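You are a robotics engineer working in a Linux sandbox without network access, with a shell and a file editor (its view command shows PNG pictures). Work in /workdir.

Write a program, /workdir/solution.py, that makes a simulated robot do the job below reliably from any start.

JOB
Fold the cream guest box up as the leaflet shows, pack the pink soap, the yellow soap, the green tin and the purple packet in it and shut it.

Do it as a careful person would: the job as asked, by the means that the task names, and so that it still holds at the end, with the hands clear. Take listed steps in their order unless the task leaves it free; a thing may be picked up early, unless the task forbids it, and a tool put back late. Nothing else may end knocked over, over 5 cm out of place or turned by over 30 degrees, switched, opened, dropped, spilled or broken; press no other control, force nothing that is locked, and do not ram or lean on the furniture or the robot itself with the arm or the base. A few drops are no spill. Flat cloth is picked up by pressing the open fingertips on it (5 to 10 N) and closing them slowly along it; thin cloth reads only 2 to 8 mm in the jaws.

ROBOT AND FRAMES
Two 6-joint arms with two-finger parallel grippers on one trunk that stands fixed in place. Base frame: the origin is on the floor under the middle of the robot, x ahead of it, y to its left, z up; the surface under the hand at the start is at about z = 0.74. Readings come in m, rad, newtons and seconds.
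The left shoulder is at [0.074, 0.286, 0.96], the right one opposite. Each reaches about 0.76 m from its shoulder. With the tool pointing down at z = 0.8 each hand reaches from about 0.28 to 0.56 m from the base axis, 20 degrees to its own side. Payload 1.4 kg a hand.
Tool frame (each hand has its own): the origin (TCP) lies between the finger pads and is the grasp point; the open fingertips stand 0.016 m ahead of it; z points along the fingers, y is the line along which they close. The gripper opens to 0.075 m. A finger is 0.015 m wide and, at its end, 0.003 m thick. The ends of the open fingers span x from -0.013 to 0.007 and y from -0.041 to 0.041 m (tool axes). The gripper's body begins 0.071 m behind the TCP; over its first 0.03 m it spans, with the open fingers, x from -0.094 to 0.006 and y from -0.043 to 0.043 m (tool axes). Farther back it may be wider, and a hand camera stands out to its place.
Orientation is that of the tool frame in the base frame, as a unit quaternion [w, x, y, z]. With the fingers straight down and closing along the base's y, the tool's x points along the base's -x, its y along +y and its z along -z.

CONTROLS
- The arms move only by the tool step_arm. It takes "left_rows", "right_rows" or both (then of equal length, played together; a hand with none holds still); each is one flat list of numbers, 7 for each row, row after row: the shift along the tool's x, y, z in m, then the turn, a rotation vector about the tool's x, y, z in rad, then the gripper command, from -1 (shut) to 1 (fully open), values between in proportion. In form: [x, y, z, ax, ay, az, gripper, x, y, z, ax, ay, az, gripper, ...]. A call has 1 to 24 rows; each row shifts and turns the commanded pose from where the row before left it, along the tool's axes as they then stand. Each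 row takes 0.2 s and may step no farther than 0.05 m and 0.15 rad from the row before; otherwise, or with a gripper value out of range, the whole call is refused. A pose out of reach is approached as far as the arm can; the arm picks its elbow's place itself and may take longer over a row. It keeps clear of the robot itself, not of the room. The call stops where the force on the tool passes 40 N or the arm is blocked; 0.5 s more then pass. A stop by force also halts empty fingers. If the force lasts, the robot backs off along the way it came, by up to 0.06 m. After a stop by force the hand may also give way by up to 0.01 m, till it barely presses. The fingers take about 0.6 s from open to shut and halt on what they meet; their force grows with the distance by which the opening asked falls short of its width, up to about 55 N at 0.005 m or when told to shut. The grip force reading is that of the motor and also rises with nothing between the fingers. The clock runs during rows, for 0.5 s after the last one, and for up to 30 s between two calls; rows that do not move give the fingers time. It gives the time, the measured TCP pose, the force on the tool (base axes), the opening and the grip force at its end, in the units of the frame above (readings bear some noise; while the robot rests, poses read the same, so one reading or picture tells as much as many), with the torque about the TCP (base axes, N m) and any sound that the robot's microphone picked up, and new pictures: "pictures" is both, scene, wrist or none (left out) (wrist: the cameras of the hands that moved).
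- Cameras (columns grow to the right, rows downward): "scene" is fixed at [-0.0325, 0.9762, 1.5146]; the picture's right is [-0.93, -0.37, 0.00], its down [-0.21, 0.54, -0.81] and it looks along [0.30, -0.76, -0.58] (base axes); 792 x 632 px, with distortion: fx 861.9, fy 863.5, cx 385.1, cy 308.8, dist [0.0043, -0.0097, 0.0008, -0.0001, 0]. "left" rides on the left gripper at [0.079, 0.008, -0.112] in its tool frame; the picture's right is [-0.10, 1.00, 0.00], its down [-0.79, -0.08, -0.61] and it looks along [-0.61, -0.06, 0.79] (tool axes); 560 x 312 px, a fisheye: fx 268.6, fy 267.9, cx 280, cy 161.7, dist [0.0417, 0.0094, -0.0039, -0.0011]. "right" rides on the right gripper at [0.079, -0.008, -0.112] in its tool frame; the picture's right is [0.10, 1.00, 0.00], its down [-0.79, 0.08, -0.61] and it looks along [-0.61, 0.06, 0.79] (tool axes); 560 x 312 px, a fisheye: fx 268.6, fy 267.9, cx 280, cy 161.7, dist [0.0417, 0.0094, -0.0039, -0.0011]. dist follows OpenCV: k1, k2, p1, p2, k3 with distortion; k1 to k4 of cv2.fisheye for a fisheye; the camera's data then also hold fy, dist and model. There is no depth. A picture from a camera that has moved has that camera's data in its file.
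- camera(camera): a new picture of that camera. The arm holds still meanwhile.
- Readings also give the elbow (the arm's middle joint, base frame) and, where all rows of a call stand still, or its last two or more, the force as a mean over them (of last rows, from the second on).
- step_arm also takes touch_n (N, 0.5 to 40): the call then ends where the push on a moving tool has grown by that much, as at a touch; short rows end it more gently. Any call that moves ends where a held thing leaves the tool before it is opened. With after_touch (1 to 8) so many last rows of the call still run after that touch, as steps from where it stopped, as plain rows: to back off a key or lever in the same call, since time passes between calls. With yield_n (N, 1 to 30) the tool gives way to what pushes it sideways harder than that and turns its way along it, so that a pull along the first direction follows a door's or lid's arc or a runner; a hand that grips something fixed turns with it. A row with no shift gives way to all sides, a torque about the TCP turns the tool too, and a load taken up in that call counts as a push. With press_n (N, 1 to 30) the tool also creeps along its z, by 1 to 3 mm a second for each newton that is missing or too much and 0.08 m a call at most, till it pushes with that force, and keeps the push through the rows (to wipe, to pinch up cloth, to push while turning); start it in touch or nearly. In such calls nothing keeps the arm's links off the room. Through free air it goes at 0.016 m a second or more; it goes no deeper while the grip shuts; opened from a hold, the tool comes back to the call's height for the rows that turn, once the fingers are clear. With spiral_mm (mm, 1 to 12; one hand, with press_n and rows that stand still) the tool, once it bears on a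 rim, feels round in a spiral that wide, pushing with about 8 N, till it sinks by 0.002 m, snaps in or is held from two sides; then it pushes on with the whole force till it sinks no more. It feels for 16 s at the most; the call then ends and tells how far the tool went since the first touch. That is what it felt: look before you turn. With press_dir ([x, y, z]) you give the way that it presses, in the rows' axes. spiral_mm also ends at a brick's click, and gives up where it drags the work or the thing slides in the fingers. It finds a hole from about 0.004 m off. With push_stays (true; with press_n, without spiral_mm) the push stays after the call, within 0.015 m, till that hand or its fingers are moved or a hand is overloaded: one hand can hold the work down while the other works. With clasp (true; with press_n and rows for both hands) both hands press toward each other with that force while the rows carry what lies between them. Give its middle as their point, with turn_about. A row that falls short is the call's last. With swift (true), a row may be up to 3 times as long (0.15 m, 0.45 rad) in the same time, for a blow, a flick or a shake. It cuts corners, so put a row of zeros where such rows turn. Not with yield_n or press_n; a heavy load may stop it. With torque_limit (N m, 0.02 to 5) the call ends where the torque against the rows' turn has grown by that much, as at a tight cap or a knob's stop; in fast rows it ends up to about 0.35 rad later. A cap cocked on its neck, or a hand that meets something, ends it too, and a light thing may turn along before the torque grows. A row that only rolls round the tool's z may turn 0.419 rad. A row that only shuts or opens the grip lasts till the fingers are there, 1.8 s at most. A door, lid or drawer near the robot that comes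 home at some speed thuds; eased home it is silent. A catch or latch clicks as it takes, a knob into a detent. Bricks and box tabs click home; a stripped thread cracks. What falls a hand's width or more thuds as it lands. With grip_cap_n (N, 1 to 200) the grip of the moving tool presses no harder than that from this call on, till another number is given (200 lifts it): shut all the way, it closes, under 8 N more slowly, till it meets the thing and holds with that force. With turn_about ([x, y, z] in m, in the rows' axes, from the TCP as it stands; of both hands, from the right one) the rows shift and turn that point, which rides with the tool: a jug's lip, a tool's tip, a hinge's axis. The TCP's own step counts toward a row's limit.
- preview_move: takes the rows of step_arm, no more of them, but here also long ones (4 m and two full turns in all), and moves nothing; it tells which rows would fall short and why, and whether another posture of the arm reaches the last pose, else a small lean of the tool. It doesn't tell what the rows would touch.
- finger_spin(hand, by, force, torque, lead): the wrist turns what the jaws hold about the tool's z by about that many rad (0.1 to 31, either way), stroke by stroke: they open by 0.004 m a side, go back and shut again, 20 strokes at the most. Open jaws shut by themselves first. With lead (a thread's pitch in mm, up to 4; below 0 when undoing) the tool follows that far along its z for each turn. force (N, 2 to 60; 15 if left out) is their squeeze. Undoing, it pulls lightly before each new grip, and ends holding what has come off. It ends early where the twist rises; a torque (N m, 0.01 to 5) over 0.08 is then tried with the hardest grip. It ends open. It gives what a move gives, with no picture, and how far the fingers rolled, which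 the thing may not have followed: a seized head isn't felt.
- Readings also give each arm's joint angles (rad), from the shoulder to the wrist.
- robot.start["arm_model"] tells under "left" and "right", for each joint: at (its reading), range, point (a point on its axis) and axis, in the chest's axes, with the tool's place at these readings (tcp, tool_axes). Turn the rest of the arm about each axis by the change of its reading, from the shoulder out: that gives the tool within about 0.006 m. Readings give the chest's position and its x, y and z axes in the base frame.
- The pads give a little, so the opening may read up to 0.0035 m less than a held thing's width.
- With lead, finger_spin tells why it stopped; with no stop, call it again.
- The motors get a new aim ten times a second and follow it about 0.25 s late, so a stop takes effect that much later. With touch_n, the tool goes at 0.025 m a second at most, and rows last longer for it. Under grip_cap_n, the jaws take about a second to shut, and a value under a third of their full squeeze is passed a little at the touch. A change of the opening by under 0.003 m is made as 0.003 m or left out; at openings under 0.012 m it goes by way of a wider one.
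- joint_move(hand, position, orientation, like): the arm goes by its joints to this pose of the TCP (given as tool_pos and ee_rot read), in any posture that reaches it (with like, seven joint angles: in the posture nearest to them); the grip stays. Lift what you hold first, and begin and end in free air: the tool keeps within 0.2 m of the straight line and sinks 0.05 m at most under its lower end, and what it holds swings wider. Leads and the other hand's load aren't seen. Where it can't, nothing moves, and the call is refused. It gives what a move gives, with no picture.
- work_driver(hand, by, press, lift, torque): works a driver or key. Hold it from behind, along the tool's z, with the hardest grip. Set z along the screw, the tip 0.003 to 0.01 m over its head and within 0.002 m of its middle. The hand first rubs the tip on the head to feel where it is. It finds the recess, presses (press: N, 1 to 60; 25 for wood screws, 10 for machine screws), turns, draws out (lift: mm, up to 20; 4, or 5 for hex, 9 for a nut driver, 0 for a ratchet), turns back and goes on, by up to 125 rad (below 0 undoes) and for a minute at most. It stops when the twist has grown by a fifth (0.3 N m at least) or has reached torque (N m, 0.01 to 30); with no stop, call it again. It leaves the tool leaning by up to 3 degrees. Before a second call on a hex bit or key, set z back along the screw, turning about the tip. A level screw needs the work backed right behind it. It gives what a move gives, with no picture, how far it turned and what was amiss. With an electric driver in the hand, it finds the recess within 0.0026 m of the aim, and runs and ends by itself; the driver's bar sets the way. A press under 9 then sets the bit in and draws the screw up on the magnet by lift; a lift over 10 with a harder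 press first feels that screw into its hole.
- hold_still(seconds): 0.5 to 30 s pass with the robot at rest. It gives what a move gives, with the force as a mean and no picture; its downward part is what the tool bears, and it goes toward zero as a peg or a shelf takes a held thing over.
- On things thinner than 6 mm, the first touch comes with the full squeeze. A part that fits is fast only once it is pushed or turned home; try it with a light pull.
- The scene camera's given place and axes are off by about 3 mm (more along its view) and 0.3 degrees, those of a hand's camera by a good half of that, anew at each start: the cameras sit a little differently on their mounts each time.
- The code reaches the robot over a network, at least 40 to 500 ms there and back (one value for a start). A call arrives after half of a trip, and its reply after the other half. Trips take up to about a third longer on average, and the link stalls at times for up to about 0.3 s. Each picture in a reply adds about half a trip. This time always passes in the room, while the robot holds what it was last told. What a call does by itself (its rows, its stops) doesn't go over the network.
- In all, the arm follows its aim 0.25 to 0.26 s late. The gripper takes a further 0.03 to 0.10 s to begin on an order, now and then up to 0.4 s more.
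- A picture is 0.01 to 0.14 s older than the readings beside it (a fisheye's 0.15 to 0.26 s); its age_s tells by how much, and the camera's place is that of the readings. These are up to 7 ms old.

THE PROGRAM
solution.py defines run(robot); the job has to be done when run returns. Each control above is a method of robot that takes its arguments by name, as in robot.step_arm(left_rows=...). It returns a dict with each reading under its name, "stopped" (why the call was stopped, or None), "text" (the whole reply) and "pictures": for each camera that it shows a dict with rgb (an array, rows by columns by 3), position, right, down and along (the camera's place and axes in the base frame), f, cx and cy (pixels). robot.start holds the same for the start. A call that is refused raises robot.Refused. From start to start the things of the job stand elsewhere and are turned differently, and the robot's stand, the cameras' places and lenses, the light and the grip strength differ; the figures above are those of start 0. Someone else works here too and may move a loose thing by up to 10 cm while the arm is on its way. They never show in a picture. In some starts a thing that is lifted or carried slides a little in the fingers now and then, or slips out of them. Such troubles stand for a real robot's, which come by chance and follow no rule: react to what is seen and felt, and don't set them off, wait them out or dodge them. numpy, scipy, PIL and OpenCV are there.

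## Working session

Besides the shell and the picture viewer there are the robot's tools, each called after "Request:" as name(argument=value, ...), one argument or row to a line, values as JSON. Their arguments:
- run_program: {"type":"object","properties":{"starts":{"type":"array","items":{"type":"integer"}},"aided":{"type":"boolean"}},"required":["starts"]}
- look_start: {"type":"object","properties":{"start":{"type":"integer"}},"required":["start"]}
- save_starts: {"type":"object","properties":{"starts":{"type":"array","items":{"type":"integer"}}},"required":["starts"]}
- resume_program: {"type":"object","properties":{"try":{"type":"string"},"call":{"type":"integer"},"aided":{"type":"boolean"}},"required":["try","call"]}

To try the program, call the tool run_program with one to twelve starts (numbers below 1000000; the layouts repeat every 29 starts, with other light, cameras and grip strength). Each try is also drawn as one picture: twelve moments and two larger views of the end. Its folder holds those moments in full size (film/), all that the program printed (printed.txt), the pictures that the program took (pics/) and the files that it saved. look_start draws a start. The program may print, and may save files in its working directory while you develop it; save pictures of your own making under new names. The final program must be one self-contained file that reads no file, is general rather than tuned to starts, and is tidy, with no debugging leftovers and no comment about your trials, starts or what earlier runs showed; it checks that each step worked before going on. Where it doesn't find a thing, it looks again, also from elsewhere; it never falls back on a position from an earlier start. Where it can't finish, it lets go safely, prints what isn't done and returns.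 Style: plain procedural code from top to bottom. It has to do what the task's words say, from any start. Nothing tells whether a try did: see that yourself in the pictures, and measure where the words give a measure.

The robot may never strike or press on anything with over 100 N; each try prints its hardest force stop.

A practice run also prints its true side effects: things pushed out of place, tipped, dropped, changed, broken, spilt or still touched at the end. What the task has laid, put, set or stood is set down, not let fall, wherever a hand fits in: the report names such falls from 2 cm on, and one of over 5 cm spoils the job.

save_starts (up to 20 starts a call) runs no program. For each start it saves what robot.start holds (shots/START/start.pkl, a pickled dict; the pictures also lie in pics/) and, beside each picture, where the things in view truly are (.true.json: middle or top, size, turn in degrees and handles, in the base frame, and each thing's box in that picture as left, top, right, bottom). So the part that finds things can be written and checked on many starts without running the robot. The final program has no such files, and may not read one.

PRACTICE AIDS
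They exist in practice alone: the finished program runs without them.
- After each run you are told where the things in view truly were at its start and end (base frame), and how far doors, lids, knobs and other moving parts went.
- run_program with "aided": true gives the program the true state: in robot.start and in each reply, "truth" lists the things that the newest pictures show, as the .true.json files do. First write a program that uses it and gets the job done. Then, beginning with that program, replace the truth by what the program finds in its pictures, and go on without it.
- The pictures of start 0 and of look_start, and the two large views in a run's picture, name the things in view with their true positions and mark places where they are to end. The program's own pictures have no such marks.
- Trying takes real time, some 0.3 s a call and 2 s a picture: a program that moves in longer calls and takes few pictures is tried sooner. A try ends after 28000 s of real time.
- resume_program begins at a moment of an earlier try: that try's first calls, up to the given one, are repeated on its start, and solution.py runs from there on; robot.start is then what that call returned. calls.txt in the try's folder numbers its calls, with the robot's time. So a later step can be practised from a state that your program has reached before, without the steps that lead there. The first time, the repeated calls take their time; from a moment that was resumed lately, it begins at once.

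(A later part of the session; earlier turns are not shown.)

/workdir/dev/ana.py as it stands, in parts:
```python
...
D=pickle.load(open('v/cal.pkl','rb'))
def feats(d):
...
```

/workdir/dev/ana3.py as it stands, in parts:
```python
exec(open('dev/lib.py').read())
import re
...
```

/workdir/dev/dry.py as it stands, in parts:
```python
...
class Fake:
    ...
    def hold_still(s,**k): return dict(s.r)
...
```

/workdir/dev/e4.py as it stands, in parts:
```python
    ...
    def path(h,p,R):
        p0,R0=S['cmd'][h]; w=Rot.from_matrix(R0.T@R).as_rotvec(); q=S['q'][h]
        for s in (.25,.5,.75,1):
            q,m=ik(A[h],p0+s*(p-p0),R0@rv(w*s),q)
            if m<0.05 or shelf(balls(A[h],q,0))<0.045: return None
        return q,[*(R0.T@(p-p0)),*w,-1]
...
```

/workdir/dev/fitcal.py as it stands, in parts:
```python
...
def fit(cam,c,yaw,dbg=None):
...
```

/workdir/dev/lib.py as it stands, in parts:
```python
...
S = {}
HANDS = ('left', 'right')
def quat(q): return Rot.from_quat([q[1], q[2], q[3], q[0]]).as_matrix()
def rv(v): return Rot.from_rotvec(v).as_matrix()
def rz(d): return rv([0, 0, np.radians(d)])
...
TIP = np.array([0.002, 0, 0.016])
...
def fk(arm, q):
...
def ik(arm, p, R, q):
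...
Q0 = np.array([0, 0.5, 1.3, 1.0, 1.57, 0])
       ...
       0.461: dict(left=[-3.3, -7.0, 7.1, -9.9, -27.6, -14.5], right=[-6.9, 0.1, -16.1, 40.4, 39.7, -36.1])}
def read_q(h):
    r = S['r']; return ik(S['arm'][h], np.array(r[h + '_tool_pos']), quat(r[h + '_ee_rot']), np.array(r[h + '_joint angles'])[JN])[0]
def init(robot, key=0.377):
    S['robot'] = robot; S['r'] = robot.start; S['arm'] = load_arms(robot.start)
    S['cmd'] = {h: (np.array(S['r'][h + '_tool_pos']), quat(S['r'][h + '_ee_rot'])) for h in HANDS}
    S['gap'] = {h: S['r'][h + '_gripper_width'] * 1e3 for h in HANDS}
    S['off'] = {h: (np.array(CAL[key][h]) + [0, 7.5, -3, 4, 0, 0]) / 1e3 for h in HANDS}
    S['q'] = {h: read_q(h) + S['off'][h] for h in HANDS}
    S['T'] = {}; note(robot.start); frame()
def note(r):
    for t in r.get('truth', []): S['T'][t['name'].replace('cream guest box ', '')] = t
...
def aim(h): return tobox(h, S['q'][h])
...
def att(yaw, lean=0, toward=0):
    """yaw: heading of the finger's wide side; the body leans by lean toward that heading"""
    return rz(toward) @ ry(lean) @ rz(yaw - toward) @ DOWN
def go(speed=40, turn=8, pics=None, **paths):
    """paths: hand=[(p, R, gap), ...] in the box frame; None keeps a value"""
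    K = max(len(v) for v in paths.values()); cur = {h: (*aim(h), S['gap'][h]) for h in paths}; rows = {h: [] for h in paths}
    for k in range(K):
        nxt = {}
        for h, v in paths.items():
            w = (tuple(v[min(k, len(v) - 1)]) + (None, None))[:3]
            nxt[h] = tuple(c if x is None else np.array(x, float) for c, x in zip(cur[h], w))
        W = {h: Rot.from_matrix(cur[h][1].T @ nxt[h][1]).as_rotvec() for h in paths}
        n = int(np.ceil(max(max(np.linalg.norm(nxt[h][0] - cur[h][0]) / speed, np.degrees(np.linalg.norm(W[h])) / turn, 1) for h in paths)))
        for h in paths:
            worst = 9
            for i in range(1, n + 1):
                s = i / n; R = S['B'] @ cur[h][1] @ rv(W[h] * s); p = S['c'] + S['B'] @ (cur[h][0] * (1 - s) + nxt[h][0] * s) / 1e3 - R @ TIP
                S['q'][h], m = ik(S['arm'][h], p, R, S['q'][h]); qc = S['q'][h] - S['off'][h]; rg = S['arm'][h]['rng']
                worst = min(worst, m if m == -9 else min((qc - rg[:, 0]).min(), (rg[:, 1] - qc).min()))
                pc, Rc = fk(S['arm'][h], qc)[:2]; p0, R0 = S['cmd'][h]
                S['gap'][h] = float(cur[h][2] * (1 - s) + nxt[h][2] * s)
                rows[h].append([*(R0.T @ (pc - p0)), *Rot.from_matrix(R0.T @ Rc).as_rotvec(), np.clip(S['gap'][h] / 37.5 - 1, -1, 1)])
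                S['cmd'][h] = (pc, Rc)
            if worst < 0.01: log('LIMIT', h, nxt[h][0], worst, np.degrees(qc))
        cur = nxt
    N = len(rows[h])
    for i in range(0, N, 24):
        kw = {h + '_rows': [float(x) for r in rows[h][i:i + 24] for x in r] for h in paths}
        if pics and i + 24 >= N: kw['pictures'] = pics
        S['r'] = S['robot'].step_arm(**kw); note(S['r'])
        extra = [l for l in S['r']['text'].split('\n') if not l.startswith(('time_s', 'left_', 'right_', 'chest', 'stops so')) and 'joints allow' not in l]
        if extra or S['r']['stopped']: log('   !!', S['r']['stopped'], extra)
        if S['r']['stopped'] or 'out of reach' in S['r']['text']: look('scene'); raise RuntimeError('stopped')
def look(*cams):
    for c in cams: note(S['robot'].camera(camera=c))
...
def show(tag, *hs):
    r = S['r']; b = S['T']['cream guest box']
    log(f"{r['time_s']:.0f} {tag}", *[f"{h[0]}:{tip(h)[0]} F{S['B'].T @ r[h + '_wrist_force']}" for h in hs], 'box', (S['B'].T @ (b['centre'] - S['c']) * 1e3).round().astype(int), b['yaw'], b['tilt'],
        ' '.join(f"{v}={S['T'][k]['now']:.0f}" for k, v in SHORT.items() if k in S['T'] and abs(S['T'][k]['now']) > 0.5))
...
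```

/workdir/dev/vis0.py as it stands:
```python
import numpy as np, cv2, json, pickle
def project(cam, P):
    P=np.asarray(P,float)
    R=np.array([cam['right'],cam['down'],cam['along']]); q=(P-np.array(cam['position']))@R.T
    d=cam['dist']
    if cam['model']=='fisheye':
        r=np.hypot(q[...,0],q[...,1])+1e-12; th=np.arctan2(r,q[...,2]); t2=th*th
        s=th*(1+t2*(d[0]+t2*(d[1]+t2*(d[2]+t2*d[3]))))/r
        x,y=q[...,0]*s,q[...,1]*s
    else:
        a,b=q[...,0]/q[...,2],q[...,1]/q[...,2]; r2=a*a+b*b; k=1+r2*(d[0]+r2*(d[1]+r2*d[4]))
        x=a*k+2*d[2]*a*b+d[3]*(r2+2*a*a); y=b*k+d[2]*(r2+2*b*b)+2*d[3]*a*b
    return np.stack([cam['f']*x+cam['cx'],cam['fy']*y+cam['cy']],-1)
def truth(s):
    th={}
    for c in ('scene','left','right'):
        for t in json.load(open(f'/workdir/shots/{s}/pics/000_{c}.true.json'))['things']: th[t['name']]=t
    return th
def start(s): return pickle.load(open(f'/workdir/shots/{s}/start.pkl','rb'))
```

```bash
cd /workdir; cat $(ls -d runs/* | tail -1)/log.txt | sed 's/box \[0 0 1\] 7.0 0//'
```

```text
6 above l:[-138.     9.4   18.5] F[1.  0.3 1.3] r:[ 28.6 -31.5  18.4] F[0.8 1.2 0.9]  
7 press 10 l:[-137.7   11.    12.4] F[ 0.5 -0.2  1.4] r:[ 27.8 -30.2  14.5] F[ 0.8  0.  -0.1]  
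8 press 6 l:[-138.    10.2    7.5] F[-0.5 -0.2  0.3] r:[ 27.  -31.1  10.5] F[0.6 0.5 0. ]  
8 press 3 l:[-137.6    9.7    4.7] F[ 0.7 -0.1  0. ] r:[ 26.7 -30.8   7. ] F[2.  1.  0.9]  
9 press 0 l:[-137.6    9.8    1.5] F[-0.3  0.6  0.1] r:[ 25.9 -30.9   4.1] F[-3.9 -1.   2.1]  
10 press -4 l:[-137.6    9.3    0.7] F[-2.  -0.4  5.4] r:[ 27.2 -30.5   4.4] F[-1.5 -0.7  1.4] box [0 1 2] 7.0 0 
11 press -8 l:[-137.6    9.3    0.5] F[-2.5  1.2  8.6] r:[ 27.4 -29.7   3.9] F[-0.9 -0.6  1.7] box [0 2 1] 7.0 0 
12 press -12 l:[-137.3    9.6    0.4] F[-2.6  0.4  9.7] r:[ 28.1 -28.2   3.7] F[-2.1 -1.9  3.3] box [0 3 1] 7.0 0 
12 press -16 l:[-137.1    9.7   -0. ] F[-4.9  0.4 13.4] r:[ 28.9 -26.5   3.4] F[-1.4 -1.2  3.6] box [1 4 1] 7.0 0 
13 press -24 l:[-137.5    9.4   -0.4] F[-7.7  0.6 22.4] r:[ 29.2 -25.8   2.3] F[-3.7 -3.6  6.7] box [2 5 1] 7.0 0 
14 press 0 l:[-135.5   10.9    0.7] F[ 0.5 -1.3 -0.7] r:[ 29.2 -25.8   4.9] F[ 1.6 -0.3  1.5] box [2 5 1] 7.0 0 
15 press 15 l:[-136.7   12.1   14.4] F[-0.7  2.2  1.1] r:[ 22.2 -29.5   7.7] F[-0.2 -0.6 -0.2] box [2 5 2] 7.0 0 
16 press 30 l:[-136.    12.5   29.2] F[ 0.1 -0.2 -1.1] r:[ 22.9 -29.7  24.9] F[ 0.1 -0.  -0.5] box [2 5 2] 7.0 0 
17 press 15 l:[-134.8   10.5   17.3] F[-0.3  0.7  0.7] r:[ 25.8 -27.9  20.7] F[0.9 0.3 0.8] box [2 5 2] 7.0 0 
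19 press -24 l:[-135.2    9.9   -0.5] F[-7.4  0.9 22.4] r:[ 27.9 -24.    2.5] F[-5.3 -4.3  7.5] box [5 9 1] 8.0 0 
20 press -24 l:[-135.2   10.1   -0.4] F[-7.  -0.4 20.5] r:[ 28.3 -24.    2.8] F[-1.9 -1.9  5.9] box [5 9 1] 8.0 0 
20 press -24 l:[-135.2   10.1   -0.4] F[-6.5 -0.5 20.3] r:[ 28.3 -24.    2.8] F[-1.6 -1.4  6.5] box [5 9 1] 8.0 0 
22 press 30 l:[-135.4   13.6   28.6] F[-0.  -1.2 -1.5] r:[ 22.9 -30.2  27. ] F[ 3.   0.6 -0.8] box [4 9 2] 7.0 0 
23 press 15 l:[-134.1   10.1   18.2] F[ 0.1 -0.4 -0.1] r:[ 25.  -29.3  20.2] F[-1.5 -0.6  0.4] box [4 9 2] 7.0 0 
25 press 15 l:[-134.2   10.6    0.5] F[-1.4 -0.2  3.1] r:[ 27.7 -26.2   3.6] F[-0.2 -0.5  1.7] box [ 5 10  2] 8.0 0 
26 in -128 l:[-133.5   10.6    0.2] F[-3.4  0.   4.5] box [ 5 10  1] 8.0 0 
28 in -124 l:[-132.4   10.4    0.6] F[-3.9 -0.   3. ] box [ 5 10  1] 8.0 0 
28 in -121 l:[-131.7   10.4    0.2] F[-5.   0.   6.3] box [ 5 10  2] 8.0 0 
30 lift -121 3 l:[-126.3   12.2    1.6] F[-0.8  0.2 -0.2] box [ 5 10  1] 8.0 0 
31 lift -120 8 l:[-123.8    9.7    5. ] F[ 0.1 -1.4 -1.9] box [ 5 10  1] 8.0 0 
32 lift -119 13 l:[-123.3    9.2    9.9] F[-0.6  1.3 -0.4] box [ 5 10  1] 8.0 0 
33 lift -112 15 l:[-116.1   10.    12.5] F[ 0.1  0.3 -1. ] box [ 5 10  1] 8.0 0 
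34 lift -100 20 l:[-103.9    9.2   17.7] F[ 0.4 -0.3 -0.7] box [ 5 10  1] 8.0 0 
36 lift -95 28 l:[-98.8   9.8  24.8] F[-1.  -0.5 -1.9] box [ 5 10  1] 8.0 0 
38 lift -125 28 l:[-126.3    9.3   25.9] F[ 0.  -0.6 -1.3] box [ 5 10  1] 8.0 0 
40 lift -90 28 l:[-93.2   9.3  28.7] F[-2.   3.1  1.1] box [ 5 10  1] 8.0 0 
42 lift -115 28 l:[-115.5   10.2   26.4] F[-0. -1. -1.] box [ 5 10  1] 8.0 0 
44 lift -84 28 l:[-85.8  10.1  27.4] F[-0.5  1.7  1. ] box [ 5 10  1] 8.0 0 
46 lift -110 28 l:[-109.9   10.7   25.5] F[ 0.8 -0.7 -0.4] box [ 5 10  1] 8.0 0 
49 lift -78 26 l:[-79.3  10.2  27. ] F[0.1 1.4 0.6] box [ 5 10  1] 8.0 0 
51 lift -110 28 l:[-109.5   11.1   27. ] F[ 0.9 -0.3 -0.1] box [ 5 10  1] 8.0 0 
54 lift -72 23 l:[-72.6  11.3  24.3] F[ 0.3 -1.5  1.2] box [ 5 10  1] 8.0 0 
56 lift -110 28 l:[-108.2    9.5   26.3] F[-0.  -0.2 -0.6] box [ 5 10  1] 8.0 0 
59 lift -66 20 l:[-65.9  10.7  21.2] F[-0.7  0.7  0.6] box [ 5 10  1] 8.0 0 
62 lift -110 28 l:[-108.2   10.5   26. ] F[ 2.3 -0.9 -0.9] box [ 5 10  1] 8.0 0 
67 wait r:[ 28.2 -26.1   3.5] F[-1.7 -1.1  2.8] box [ 5 10  1] 8.0 0 
72 wait r:[ 28.2 -26.1   3.5] F[-1.9 -0.7  2.2] box [ 5 10  1] 8.0 0 
76 wait r:[ 28.2 -26.1   3.5] F[-2.5 -1.2  3. ] box [ 5 10  1] 8.0 0 
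76 end box [ 5 10  1] 8.0 0 
```

```bash
cd /workdir; cat > dev/ana4.py <<'E'
import sys; sys.path.insert(0,'dev')
from ana import *
np.set_printoptions(precision=1)
rec={}
for a,d in zip(D[:-1],D[1:]):
    if (a['s'],a['h'])!=(d['s'],d['h']): continue
    (p0,R0),(p1,R1)=a['cmd'],d['cmd']; w=Rot.from_matrix(R0.T@R1).as_rotvec(); q=ik(d['arm'],p0,R0,a['q'])[0]; s=np.zeros(6)
    for u in np.linspace(0,1,25)[1:]:
        q1=ik(d['arm'],p0+u*(p1-p0),R0@rv(w*u),q)[0]; s=np.clip(s+(q1-q)/np.array([3,9,9,8,6,6])*1e3,-1,1); q=q1
    f=feats(d); rec.setdefault((d['s'],d['h']),[]).append((f['dq']*1e3,s,f['tau'],f['J'].T@np.r_[d['F'],d['T']],f['J'][2]))
for k,v in rec.items():
    y,s,tau,w,jz=map(np.array,zip(*v)); o=[]
    for j in range(6):
        A=np.c_[np.ones(len(y)),s[:,j]]; x=np.linalg.lstsq(A,y[:,j],rcond=None)[0]; r=y[:,j]-A@x
        A2=np.c_[A,tau[:,j],s[:,j]*tau[:,j]]; r2=y[:,j]-A2@np.linalg.lstsq(A2,y[:,j],rcond=None)[0]
        o.append(f"{x[0]:5.1f}{x[1]:5.1f} ({r.std():.1f},{r2.std():.1f})")
    print(k[0],k[1][0],*o)
y,s,tau,w,jz=map(np.array,zip(*sum(rec.values(),[])))
for j in range(6): print(j,np.linalg.lstsq(np.c_[y[:,j]/1e3,s[:,j],np.ones(len(y))],w[:,j],rcond=None)[0].round(2).tolist(),w[:,j].std().round(2))
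E
python3 dev/ana4.py
```

```text
0 l   0.3  2.3 (1.5,1.5)  -0.7  6.3 (2.9,2.8)  -0.1  4.7 (4.5,4.5)   1.7  3.3 (4.4,3.9)   0.7  3.0 (2.4,2.2)   0.5  4.6 (3.2,2.7)
0 r  -0.4  2.2 (1.6,1.6)  -4.0  6.0 (3.6,3.2)   4.4  3.0 (6.0,5.0)  -4.1  1.6 (6.4,5.5)  -1.7  5.0 (3.3,2.7)   1.7  5.0 (2.7,2.5)
6 l   2.2  1.9 (2.3,2.3)   4.5  6.5 (4.1,3.9)  -4.9  2.8 (6.7,6.6)   2.9  3.0 (5.4,5.2)  -0.1  4.8 (3.7,3.1)   1.2  4.5 (3.5,3.2)
6 r  -0.1  2.1 (1.4,1.4)  -2.1  6.3 (8.5,8.3)   4.5  0.3 (16.2,14.9)  -5.0  3.5 (8.6,8.4)  -0.5  5.0 (2.5,2.2)   3.9  3.5 (1.9,1.9)
26 l   1.0  2.1 (1.7,1.7)   4.1  8.6 (4.4,3.8)  -8.7  7.6 (8.3,8.2)   6.4  5.9 (6.5,5.9)   1.0  2.7 (3.2,2.8)  -0.7  4.4 (4.1,3.6)
26 r  -1.6  2.4 (2.4,2.4)  -6.8  6.8 (5.4,4.7)   6.6  4.9 (8.0,7.7)  -6.0  3.8 (5.3,5.0)  -3.6  4.2 (3.2,2.2)   1.2  5.4 (2.7,2.4)
7 l   2.4  1.9 (2.2,2.2)   3.9  6.4 (3.4,2.7)  -8.3  5.5 (3.7,3.6)   8.2  3.4 (4.0,3.2)   1.9  4.4 (3.1,2.7)   0.9  4.5 (4.1,3.9)
7 r  -1.0  3.2 (1.3,1.3)  -5.8  7.1 (5.2,4.6)   8.7  2.3 (9.5,9.0)  -8.7  0.4 (7.3,6.5)  -1.7  5.2 (3.0,2.4)   1.7  5.6 (2.3,2.2)
0 [-4.21, 0.01, 0.02] 0.25
1 [0.12, 0.03, 0.03] 0.26
2 [-3.09, -0.25, 0.03] 0.37
3 [2.07, 0.14, 0.04] 0.28
4 [-0.9, 0.01, -0.01] 0.1
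5 [0.61, -0.02, -0.0] 0.04
```

```bash
cd /workdir; python3 - <<'E'
s=open('dev/lib.py').read()
s=s.replace("cur = {h: (*aim(h), S['gap'][h]) for h in paths}","cur = {h: (*aim(h), S['gap'][h], S['F'][h]) for h in paths}").replace("+ (None, None))[:3]","+ (None, None, None))[:4]")
s=s.replace("""                S['q'][h], m = ik(S['arm'][h], p, R, S['q'][h]); qc = S['q'][h] - S['off'][h]; rg""","""                q, m = ik(S['arm'][h], p, R, S['q'][h]); S['s'][h] = np.clip(S['s'][h] + (q - S['q'][h]) / 0.004, -1, 1); S['q'][h] = q
                S['F'][h] = cur[h][3] * (1 - s) + nxt[h][3] * s; _, _, pts, axs = fk(S['arm'][h], q)
                qc = q - S['off'][h] + np.cross(axs, p + R @ TIP - pts) @ (S['B'] @ S['F'][h]) / KP + LAG * S['s'][h]; rg""")
s=s.replace("    S['T'] = {};","    S['F'] = {h: np.zeros(3) for h in HANDS}; S['s'] = {h: np.zeros(6) for h in HANDS}; S['trace'] = []\n    S['T'] = {};")
s=s.replace("def read_q","KP = np.array([80, 80, 80, 40, 10, 10.]); LAG = np.array([2.2, 6.5, 5, 3.5, 4, 4.5]) / 1e3\ndef read_q")
s=s.replace("note(S['r'])\n        extra","note(S['r'])\n        for g in paths: S['trace'].append(dict(h=g, qc=ik(S['arm'][g], *S['cmd'][g], S['q'][g])[0], qd=S['q'][g] - S['off'][g], q=read_q(g), s=S['s'][g], F=S['F'][g], W=np.r_[S['r'][g + '_wrist_force'], S['r'][g + '_ft_torque']], t=S['r']['time_s']))\n        extra")
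open('dev/lib.py','w').write(s)
E
cat > dev/e3.py <<'E'
def run(robot):
    init(robot,0.41); N=None
    go(left=[([-131,10,80],att(-70,20,190),0)]); go(right=[([35,-30,80],att(0,35,-90),0)])
    go(right=[([35,-30,15],)],left=[([-131,10,15],)]); show('above','left','right')
    go(right=[([35,-30,3],)],left=[([-131,10,0],)],speed=4); show('at','left','right')
    for f in ([0,0,-5],[0,0,-12],[2,0,-12],[0,2,-12],[0,0,-12]):
        go(right=[(N,N,N,f)],left=[(N,N,N,f)]); show(f'press {f}','left','right')
    go(left=[(N,N,N,[0,0,-1.5])])
    for x,f in ((-126,1.5),(-126,3),(-126,5),(-126,7)):
        go(left=[([x,10,0],N,N,[f,0,-1.5])],speed=2); show(f'in {x}','left')
    look('scene','left','right')
    for x,z,f in ((-126,3,5),(-126,8,4),(-124,13,3),(-112,13,0),(-100,20,0),(-95,28,0),(-125,28,0),(-90,28,0),(-115,28,0),(-84,28,0),(-110,28,0),(-78,26,0),(-110,28,0),(-72,23,0),(-110,28,0),(-66,20,0),(-110,28,0)):
        go(left=[([x,10,z],N,N,[f,0,0])],speed=4); show(f'lift {x} {z}','left')
    for i in range(3):
        S['r']=robot.hold_still(seconds=4); note(S['r']); show('wait','right')
    look('scene','left','right'); show('end')
    pickle.dump((S['arm'],S['trace']),open('trace.pkl','wb'))
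E
cat dev/lib.py dev/e3.py > solution.py; python3 dev/dry.py 6 | tail
```

```text
call 24 arms,shelfL,shelfR,tableL,tableR [ 29.5  51.4 179.8  74.9 -19.6] [array([-84.,  10.,  28.]), array([ 35., -30.,   3.])]
call 25 arms,shelfL,shelfR,tableL,tableR [ 33.   49.9 179.8  75.8 -19.6] [array([-110.,   10.,   28.]), array([ 35., -30.,   3.])]
call 26 arms,shelfL,shelfR,tableL,tableR [ 26.1  55.1 179.8  72.6 -19.6] [array([-78.,  10.,  26.]), array([ 35., -30.,   3.])]
call 27 arms,shelfL,shelfR,tableL,tableR [ 29.3  49.9 179.8  74.1 -19.6] [array([-110.,   10.,   28.]), array([ 35., -30.,   3.])]
call 28 arms,shelfL,shelfR,tableL,tableR [ 23.5  55.  179.8  69.5 -19.6] [array([-72.,  10.,  23.]), array([ 35., -30.,   3.])]
call 29 arms,shelfL,shelfR,tableL,tableR [ 26.4  49.9 179.8  71.8 -19.6] [array([-110.,   10.,   28.]), array([ 35., -30.,   3.])]
call 30 arms,shelfL,shelfR,tableL,tableR [ 22.   54.7 179.8  66.4 -19.6] [array([-66.,  10.,  20.]), array([ 35., -30.,   3.])]
call 31 arms,shelfL,shelfR,tableL,tableR [ 24.1  49.9 179.8  69.1 -19.6] [array([-110.,   10.,   28.]), array([ 35., -30.,   3.])]
q [array([ 50.,  27., 122.,  27., 106., -12.]), array([33., 75., 56., 39., 64., 28.])] apart 43
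calls 31 time 55
```

Request:
run_program(
  starts=[6],
  aided=true,
)

```text
start 6: the program ran to its end; ended at 65 s after 40 calls; force stops 0; side effects: guest box is still touched; picture: runs/010_start6/film.png
truly, at the start (base frame, m): cream guest box middle [0.41, 0.105, 0.741], turned 7.0 degrees; pink soap middle [0.299, -0.165, 0.756], turned -81.0 degrees; cream guest box inside top [0.409, 0.107, 0.743], turned 7.0 degrees; yellow soap middle [0.313, -0.248, 0.756], turned -81.0 degrees; green tin middle [0.374, -0.153, 0.755], turned -81.0 degrees; purple packet middle [0.388, -0.236, 0.756], turned -81.0 degrees; cream guest box left side middle [0.304, 0.093, 0.741], turned to 0.0 degrees (shut 90.0, open 0.0); cream guest box left front ear middle [0.315, 0.006, 0.741], turned to -0.0 degrees (shut 90.0, open 0.0); cream guest box left back ear middle [0.294, 0.178, 0.741], turned to 0.0 degrees (shut 90.0, open 0.0); cream guest box front wall middle [0.42, 0.02, 0.741], turned to -0.0 degrees (shut 90.0, open 0.0); cream guest box wall top middle [0.422, -0.003, 0.741], turned to -0.0 degrees (shut 90.0, open 0.0); cream guest box inner wall middle [0.425, -0.025, 0.741], turned to 0.0 degrees (shut 90.0, open 0.0); cream guest box back wall middle [0.399, 0.191, 0.741], turned to -0.0 degrees (shut 90.0, open 0.0); cherry wood tray middle [0.343, -0.2, 0.746], turned -81.0 degrees; cream guest box left lid wing middle [0.294, 0.262, 0.741], turned to 0.0 degrees (shut 90.0, open 0.0); cream guest box lid middle [0.39, 0.271, 0.741], turned to 0.0 degrees (shut 90.0, open 0.0)
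truly, at the end (base frame, m): cream guest box middle [0.41, 0.105, 0.741], turned 7.0 degrees; pink soap middle [0.299, -0.165, 0.756], turned -81.0 degrees; cream guest box inside top [0.409, 0.107, 0.743], turned 7.0 degrees; yellow soap middle [0.313, -0.248, 0.756], turned -81.0 degrees; green tin middle [0.374, -0.153, 0.755], turned -81.0 degrees; purple packet middle [0.388, -0.236, 0.756], turned -81.0 degrees; cream guest box left side middle [0.304, 0.093, 0.741], turned to 0.0 degrees (shut 90.0, open 0.0); cream guest box front wall middle [0.42, 0.02, 0.741], turned to 0.0 degrees (shut 90.0, open 0.0); cream guest box right side middle [0.515, 0.118, 0.742], turned to 0.0 degrees (shut 90.0, open 0.0); cream guest box left back ear middle [0.295, 0.178, 0.742], turned to 0.0 degrees (shut 90.0, open 0.0); cream guest box wall top middle [0.423, -0.003, 0.742], turned to -0.0 degrees (shut 90.0, open 0.0); cream guest box right front ear middle [0.525, 0.031, 0.742], turned to 0.0 degrees (shut 90.0, open 0.0); cream guest box inner wall middle [0.425, -0.025, 0.742], turned to -0.0 degrees (shut 90.0, open 0.0); cream guest box left front ear middle [0.315, 0.006, 0.742], turned to 0.0 degrees (shut 90.0, open 0.0); cream guest box back wall middle [0.4, 0.191, 0.741], turned to 0.0 degrees (shut 90.0, open 0.0); cream guest box right back ear middle [0.505, 0.203, 0.742], turned to 0.0 degrees (shut 90.0, open 0.0)
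truly, parts that move: cream guest box left side turns from 90 (shut) to 0 (open) degrees: 0 at the start, 0 to 0 on the way, 0 at the end; cream guest box left front ear turns from 90 (shut) to 0 (open) degrees: -0 at the start, -0 to -0 on the way, 0 at the end; cream guest box left back ear turns from 90 (shut) to 0 (open) degrees: 0 at the start, 0 to 0 on the way, 0 at the end; cream guest box front wall turns from 90 (shut) to 0 (open) degrees: -0 at the start, -0 to -0 on the way, 0 at the end; cream guest box wall top turns from 90 (shut) to 0 (open) degrees: -0 at the start, -0 to -0 on the way, -0 at the end; cream guest box inner wall turns from 90 (shut) to 0 (open) degrees: 0 at the start, 0 to 0 on the way, -0 at the end; cream guest box back wall turns from 90 (shut) to 0 (open) degrees: -0 at the start, -0 to -0 on the way, 0 at the end; cream guest box left lid wing turns from 90 (shut) to 0 (open) degrees: 0 at the start, 0 to 0 on the way, 0 at the end
```

```bash
cd /workdir; cat $(ls -d runs/* | tail -1)/log.txt | sed 's/box \[0 0 1\] 7.0 0//'; python3 - <<'E'
exec(open('dev/lib.py').read())
import glob
A,T=pickle.load(open(sorted(glob.glob('runs/*/trace.pkl'))[-1],'rb'))
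for t in T:
    if t['F'][2]<-4:
        p,R,pts,axs=fk(A[t['h']],t['q']); J=np.vstack([np.cross(axs,p-pts).T,axs.T])
        print(t['h'][0],(t['qc']-t['q'])*1e3,(-J.T@t['W']).round(2).tolist())
E
```

```text
6 above l:[-132.5   12.6   16.3] F[-0.2 -0.2  0.8] r:[ 33.8 -29.7  15.1] F[1.7 1.2 1.4]  
7 at l:[-131.5   11.6    0.6] F[-1.   0.   4.1] r:[ 35.1 -31.1   4.5] F[-4.9 -2.3  1.3] box [0 0 2] 7.0 0 
8 press [0, 0, -5] l:[-133.2   10.6    0.2] F[-0.1  0.8  4.9] r:[ 34.7 -30.5   2.7] F[4.2 1.5 5.4]  
9 press [0, 0, -12] l:[-133.5   11.    -0.4] F[ 0.7 -0.7 11.8] r:[ 33.9 -30.7   0.5] F[ 2.4  0.5 12.5]  
10 press [2, 0, -12] l:[-132.    11.6    0.3] F[-2.  -1.4 11.1] r:[ 35.9 -33.1   0.7] F[ 3.   0.8 12.1]  
11 press [0, 2, -12] l:[-132.5   12.2   -0.1] F[ 0.2 -2.7 15. ] r:[ 33.4 -29.7   0.8] F[ 4.4 -2.5 12.1]  
12 press [0, 0, -12] l:[-133.2   11.5   -0.4] F[-0.9 -0.7 13.8] r:[ 34.1 -31.5  -0.2] F[-3.8 -1.9 12.9]  
14 in -126 l:[-124.    10.9    0.5] F[-0.2  1.3  1. ]  
14 in -126 l:[-120.    10.6    1.2] F[-2.1  0.6  0.4]  
15 in -126 l:[-119.    12.2    1.7] F[-2.4  0.6  0.3]  
16 in -126 l:[-106.5   14.5    7. ] F[-0.4 -0.1  0.7]  
17 lift -126 3 l:[-105.    10.4   12.6] F[-0.4  0.5 -0.4]  
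18 lift -126 8 l:[-107.4   10.5   16.3] F[ 0.7 -0.2 -1.2]  
19 lift -124 13 l:[-109.6   10.5   18.8] F[ 1.2 -0.  -1.3]  
21 lift -112 13 l:[-112.3   10.4   13.2] F[0.5 1.5 0.3]  
22 lift -100 20 l:[-100.6   10.4   18.7] F[-0.3  0.5 -0.6]  
23 lift -95 28 l:[-94.9   9.4  27.7] F[ 0.4  0.5 -0.1]  
25 lift -125 28 l:[-124.2   10.9   28.8] F[ 0.8 -0.4 -1. ]  
28 lift -90 28 l:[-88.3  10.8  28.4] F[-1.3  1.9  0.1]  
30 lift -115 28 l:[-115.4   12.4   27.9] F[ 0.6  0.9 -1.2]  
32 lift -84 28 l:[-83.3  10.2  27.4] F[-0.3  0.4 -0.1]  
34 lift -110 28 l:[-108.9   12.3   27.3] F[ 1.1 -1.2 -1.2]  
36 lift -78 26 l:[-77.5  10.2  26.1] F[ 0.1  0.2 -0.4]  
39 lift -110 28 l:[-108.    11.5   27.4] F[ 0.1 -0.4 -1.1]  
42 lift -72 23 l:[-70.9   9.9  23. ] F[-1.1  2.7  1.5]  
44 lift -110 28 l:[-109.5   13.2   27.3] F[ 0.1 -0.5 -0.2]  
47 lift -66 20 l:[-63.9  10.3  20.8] F[-2.   1.4  0.5]  
50 lift -110 28 l:[-109.5   10.3   27.4] F[ 0.4 -0.2  0. ]  
55 wait r:[ 33.9 -30.7   0.4] F[-1.4  0.1 12.1]  
59 wait r:[ 33.9 -30.7   0.4] F[-1.6 -1.  12.1]  
64 wait r:[ 33.9 -30.7   0.4] F[-0.8 -0.8 12.5]  
64 end  
r [ 2.3 36.2 26.1 -7.5 49.  -8.3] [0.81, 3.61, 2.66, 1.0, 0.33, -0.23]
l [ -3.7  25.2  10.5  -9.8 -28.4   5.8] [0.11, 1.09, 0.25, -0.35, -0.31, 0.09]
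r [  0.6  82.   39.8   5.  120.3 -27.8] [0.6, 6.85, 3.95, 0.79, 1.2, -0.37]
l [ -2.6  48.3  20.6 -11.7 -71.6  17.6] [-0.02, 3.14, 1.77, -0.23, -0.77, 0.23]
r [ -1.7  74.6  38.5  -9.8 139.4 -27.8] [0.61, 6.78, 4.04, 0.9, 1.22, -0.35]
l [ -5.   45.3  18.6 -20.9 -45.9  10.9] [-0.67, 2.93, 1.47, -0.27, -0.3, 0.02]
r [ 10.5  76.   43.6  -4.7 101.  -21.2] [2.48, 6.8, 4.04, 0.92, 0.66, -0.16]
l [ -4.4  52.4  32.1  -4.3 -57.6  15.5] [-0.5, 4.28, 2.81, 0.01, -0.61, 0.2]
r [  3.1  79.   41.5   4.3 124.2 -25.3] [-0.44, 5.73, 2.15, -0.54, 1.51, -0.29]
l [ -1.2  45.5  24.8 -17.2 -71.9  18.4] [-0.3, 3.54, 1.71, -0.44, -0.63, 0.11]
```

```bash
cd /workdir; cat > dev/chk.py <<'E'
import sys,glob; sys.path.insert(0,'dev')
from fitcal import *
def load(f):
    cam=json.load(open(f[:-3]+'json')); cam={k:(np.array(v) if isinstance(v,list) else v) for k,v in cam.items()}; cam['rgb']=cv2.imread(f)[...,::-1].copy(); return cam
if __name__=='__main__':
    dbg=[]; st=start(6)
    for h in ('left','right'):
        cam=load(sorted(glob.glob(f'runs/010_start6/pics/*{h}.png'))[1])
        c1,n,res,H,_=fit(cam,[0.41,0.105],6.7,dbg)
        M=lambda c:np.array([c[k] for k in ('right','down','along')]).T
        c0=st['pictures'][h]; t=M(c0).T@(st[h+'_tool_pos']+quat(st[h+'_ee_rot'])@[.002,0,.016]-c0['position'])
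        print(h,n,res,[rz(7).T@(c['position']+M(c)@t-[.41,.105,.74])*1e3 for c in (cam,c1)])
    cv2.imwrite('v/a.jpg',cv2.resize(np.hstack(dbg),None,fx=.7,fy=.7))
E
python3 dev/chk.py
```

```text
left 59 0.1481492654000096 [array([-109.1685,   28.7656,    4.0465]), array([-110.7326,  -19.0121,   -6.698 ])]
right 130 0.07838988073225003 [array([ 24.9041, -17.599 ,   5.2305]), array([ 25.155 , -21.9489,   4.1336])]
```

View /workdir/v/a.jpg

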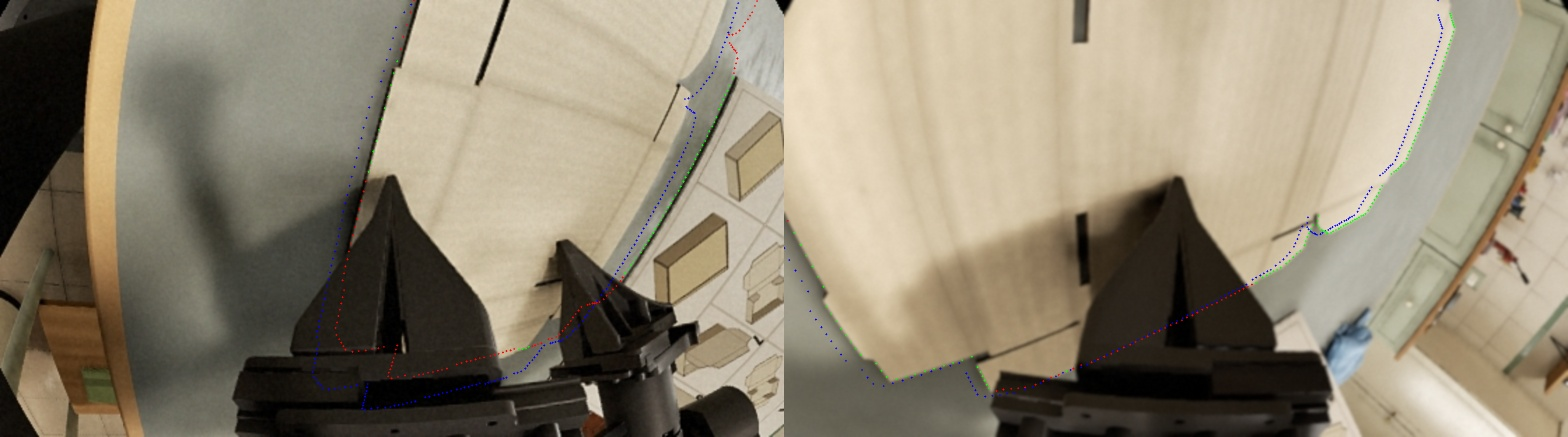

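```bash
cd /workdir; cat > dev/ana2.py <<'E'
import sys; sys.path.insert(0,'dev')
from ana import *
np.set_printoptions(precision=2)
D=[d for d in D if d['n']>110 and d['res']<0.3]
for d in D: d['f']=feats(d); d['qm']=ik(d['arm'],d['p'],d['R'],d['q'])[0]
G=np.array([0,.74,.74,10,10,0])/1e3; K=-np.array([1.5,.6,.7,.7,.7,0])/1e3
def err(d,y):
    f=d['f']; p,R=fk(d['arm'],d['qm']+y[:6]+(G+y[18:24])*f['tau']+(K+y[24:30])*np.tanh(f['dq']/0.002)+y[30:36]*(d['qm']-Q0))[:2]; p=p+R@y[6:9]; R=R@rv(y[9:12]); o=d['arm']['pt'][0]; Rb=rv(y[15:18]); p=Rb@(p-o)+o+y[12:15]; R=Rb@R
    return np.r_[d['pt']-p,Rot.from_matrix(d['Rt']@R.T).as_rotvec()]
W=1/np.array([.001]*3+[.003]*3); z=1e-6
base=np.r_[[.05]*6,[.0015]*3,[.003]*3,[.02]*3,[z]*3,[z]*18]
def mod(i,v): b=base.copy(); b[i]=v; return b
for name,pr in (('base',base),('Brot',mod(slice(15,17),.02)),('Tt',mod(slice(6,9),.02)),('Tr',mod(slice(9,12),.05)),('G',mod(slice(18,24),[z,.001,.001,.01,.01,z])),('K',mod(slice(24,30),.002)),('Q',mod(slice(30,36),.02))):
  out=[]
  for s in (0,6,26,7):
    for h in ('left','right'):
        dd=[d for d in D if d['s']==s and d['h']==h]; y=np.zeros(36)
        for it in range(3):
            e=np.array([err(d,y) for d in dd]); A=np.stack([(e-np.array([err(d,y+v*1e-6) for d in dd]))/1e-6 if p>z else 0*e for v,p in zip(np.eye(36),pr)],-1); t=e+A@y
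            w=W*(1 if it==0 else 1/np.sqrt(1+((e*W)**2).mean(1)/2))[...,None] if it else W*np.ones((len(dd),1))
            def sol(m):
                a=(A*w[...,None])[m].reshape(-1,36); return np.linalg.solve(a.T@a+np.diag(1/pr**2),a.T@(t*w)[m].ravel())
            y=sol(np.ones(len(dd),bool))
        out+=[t[i]-A[i]@sol(np.arange(len(dd))!=i) for i in range(len(dd))]
        if name=='base': print(s,h,np.round(y[:15]*1e3,1).tolist())
        if name in('G','K'): print('   ',np.round(y[18:30]*1e3,1)[pr[18:30]>z].tolist(),end='')
  print(name,np.median(np.abs(out),0)*1.48*[1e3,1e3,1e3,57.3,57.3,57.3])
E
python3 dev/ana2.py
```

```text
0 left [-9.4, -12.5, 6.2, -52.1, 9.6, 37.8, -0.5, 0.4, -1.7, -1.0, -0.5, -0.2, -11.7, -2.5, 2.7]
0 right [-10.1, 1.1, 1.3, -97.5, 12.9, -41.0, -0.1, 2.2, 1.5, -1.8, -0.8, -0.5, -24.0, 1.0, 4.3]
6 left [2.0, -12.6, 4.8, -74.4, 46.0, -8.8, -2.0, -1.4, 2.4, -1.4, 1.2, 0.3, -17.0, -5.8, 1.7]
6 right [4.8, -10.4, -0.9, 7.8, 37.7, 4.1, 2.3, 0.3, -0.5, -1.5, -3.0, -0.0, 2.5, 0.1, -0.9]
26 left [-15.2, -12.8, 2.9, -7.0, -27.8, -16.5, -0.2, -1.2, 1.0, 1.5, 0.8, 0.3, -1.7, -1.1, -1.2]
26 right [0.4, -13.4, 2.8, 28.5, 37.5, -51.0, 0.6, 1.0, 0.3, -1.2, -3.0, -0.4, 7.0, 4.1, -0.5]
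7 left [-15.8, -10.1, 4.9, -22.2, 5.4, -23.3, -0.4, -2.5, 1.4, -0.6, -0.1, 0.5, -5.7, -6.1, 1.2]
7 right [-4.6, -5.9, 3.2, -9.0, -3.3, -12.5, 1.5, -0.5, -0.3, -2.6, -2.7, 0.1, 0.0, -3.1, 0.2]
base [0.73 0.84 1.23 0.21 0.18 0.19]
Brot [0.53 0.62 0.41 0.1  0.12 0.1 ]
Tt [0.75 0.85 1.21 0.21 0.18 0.19]
Tr [0.7  0.84 1.19 0.21 0.18 0.19]
    [0.4, -0.6, 7.9, -23.5]    [0.6, -0.5, -2.4, -9.1]    [0.4, -0.3, 4.2, -14.3]    [0.0, -0.1, -3.8, -5.0]    [0.2, 0.1, 5.6, -9.5]    [0.1, -0.3, -4.7, -9.2]    [0.3, -0.3, 6.6, -21.9]    [0.0, -0.3, -2.8, -11.0]G [0.72 0.87 1.19 0.16 0.16 0.19]
    [-0.6, 0.3, 0.0, 0.3, 2.9, -0.2]    [-0.8, -0.4, -0.8, -0.4, 0.6, 0.6]    [0.2, 0.2, 0.5, 0.1, 1.3, -0.2]    [0.2, 0.2, 0.3, 0.6, 0.8, -0.3]    [-0.8, 0.3, 1.4, 0.4, 0.7, -0.5]    [0.3, 0.6, -0.2, -0.1, 0.9, -0.0]    [-0.2, -0.8, -0.8, -0.3, 2.6, -0.1]    [-0.7, 0.3, -0.6, -0.4, 1.2, -0.6]K [0.73 0.86 1.34 0.21 0.17 0.19]
Q [0.77 0.94 1.23 0.13 0.14 0.18]
```

```bash
cd /workdir; sed -i "s/\[.02\]\*3,\[z\]\*3,\[z\]\*18\]/[.02]*3,[.03,.03,z],[z]*18]/; s/('Brot',mod(slice(15,17),.02)),//; s/y\[:15\]/y[:17]/; s/G=np.array(\[0,.74,.74,10,10,0\])/G=np.array([0,.74,.74,5,5,0])/; s/K=-np.array(\[1.5,.6,.7,.7,.7,0\])/K=-np.array([1.5,.6,.5,.3,0,0])/" dev/ana2.py; python3 dev/ana2.py
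```

```text
0 left [-4.4, 1.4, 5.5, -50.3, 0.5, 44.3, -0.7, 1.2, -3.2, -0.8, -0.4, -0.4, -10.2, -1.1, 0.5, 2.2, -18.0]
0 right [-2.2, -0.9, 8.0, -95.9, -2.7, -24.8, -0.4, 0.2, 0.4, -3.2, -1.1, -0.1, -20.1, -0.1, 2.1, -12.5, -20.5]
6 left [6.7, -5.7, 7.0, -75.3, 37.1, -1.9, -2.1, -0.4, 1.4, -1.0, 1.0, 0.1, -15.5, -4.3, 1.1, 6.6, -11.4]
6 right [9.6, -12.6, 4.8, 7.9, 28.3, 12.8, 2.1, -0.8, -1.5, -2.5, -3.3, 0.2, 4.8, -0.6, -1.7, -8.6, -10.3]
26 left [-11.6, -9.2, 5.5, -7.3, -36.6, -11.3, -0.4, -0.4, -0.0, 1.8, 0.2, 0.1, -0.3, 0.2, -2.1, 6.6, -8.9]
26 right [5.5, -8.4, 4.5, 30.5, 28.7, -42.3, 0.5, -0.1, -0.9, -1.5, -3.9, -0.1, 9.1, 2.9, -1.9, -6.1, -12.9]
7 left [-8.5, 0.9, 7.2, -22.8, -8.3, -13.4, -0.5, -1.0, 0.1, -0.2, -0.3, 0.2, -3.5, -4.0, -0.1, 8.4, -18.5]
7 right [0.9, -3.6, 5.0, -5.2, -17.0, -2.1, 1.4, -1.9, -1.7, -3.0, -3.7, 0.3, 2.9, -4.2, -2.1, -8.5, -16.6]
base [0.51 0.6  0.43 0.08 0.14 0.09]
Tt [0.52 0.6  0.44 0.08 0.15 0.1 ]
Tr [0.52 0.65 0.43 0.09 0.14 0.09]
    [0.2, -0.5, 8.8, 5.8]    [0.3, -0.3, -0.4, 2.4]    [0.3, -0.3, 6.0, 3.2]    [-0.0, 0.1, 0.7, 3.9]    [0.1, 0.1, 8.0, 5.7]    [0.2, -0.3, -0.2, 2.6]    [-0.0, -0.3, 7.2, 2.4]    [0.1, -0.3, 1.3, 0.7]G [0.54 0.59 0.43 0.08 0.13 0.1 ]
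    [-0.8, 0.4, 0.8, 0.3, -0.4, -0.3]    [-0.8, 0.2, -0.1, -0.4, -0.6, 0.0]    [0.2, 0.4, 0.4, -0.1, -0.4, 0.1]    [0.0, 0.4, 0.4, 0.3, -0.3, -0.2]    [-0.9, 0.2, 0.8, -0.1, -1.1, -0.5]    [0.2, 0.6, 0.1, 0.3, -1.1, -0.4]    [-0.5, 0.2, 0.3, 0.2, -0.0, -0.2]    [-1.0, 0.5, 0.1, 0.3, -0.5, -0.2]K [0.52 0.57 0.44 0.09 0.14 0.09]
Q [0.53 0.63 0.38 0.09 0.11 0.1 ]
```

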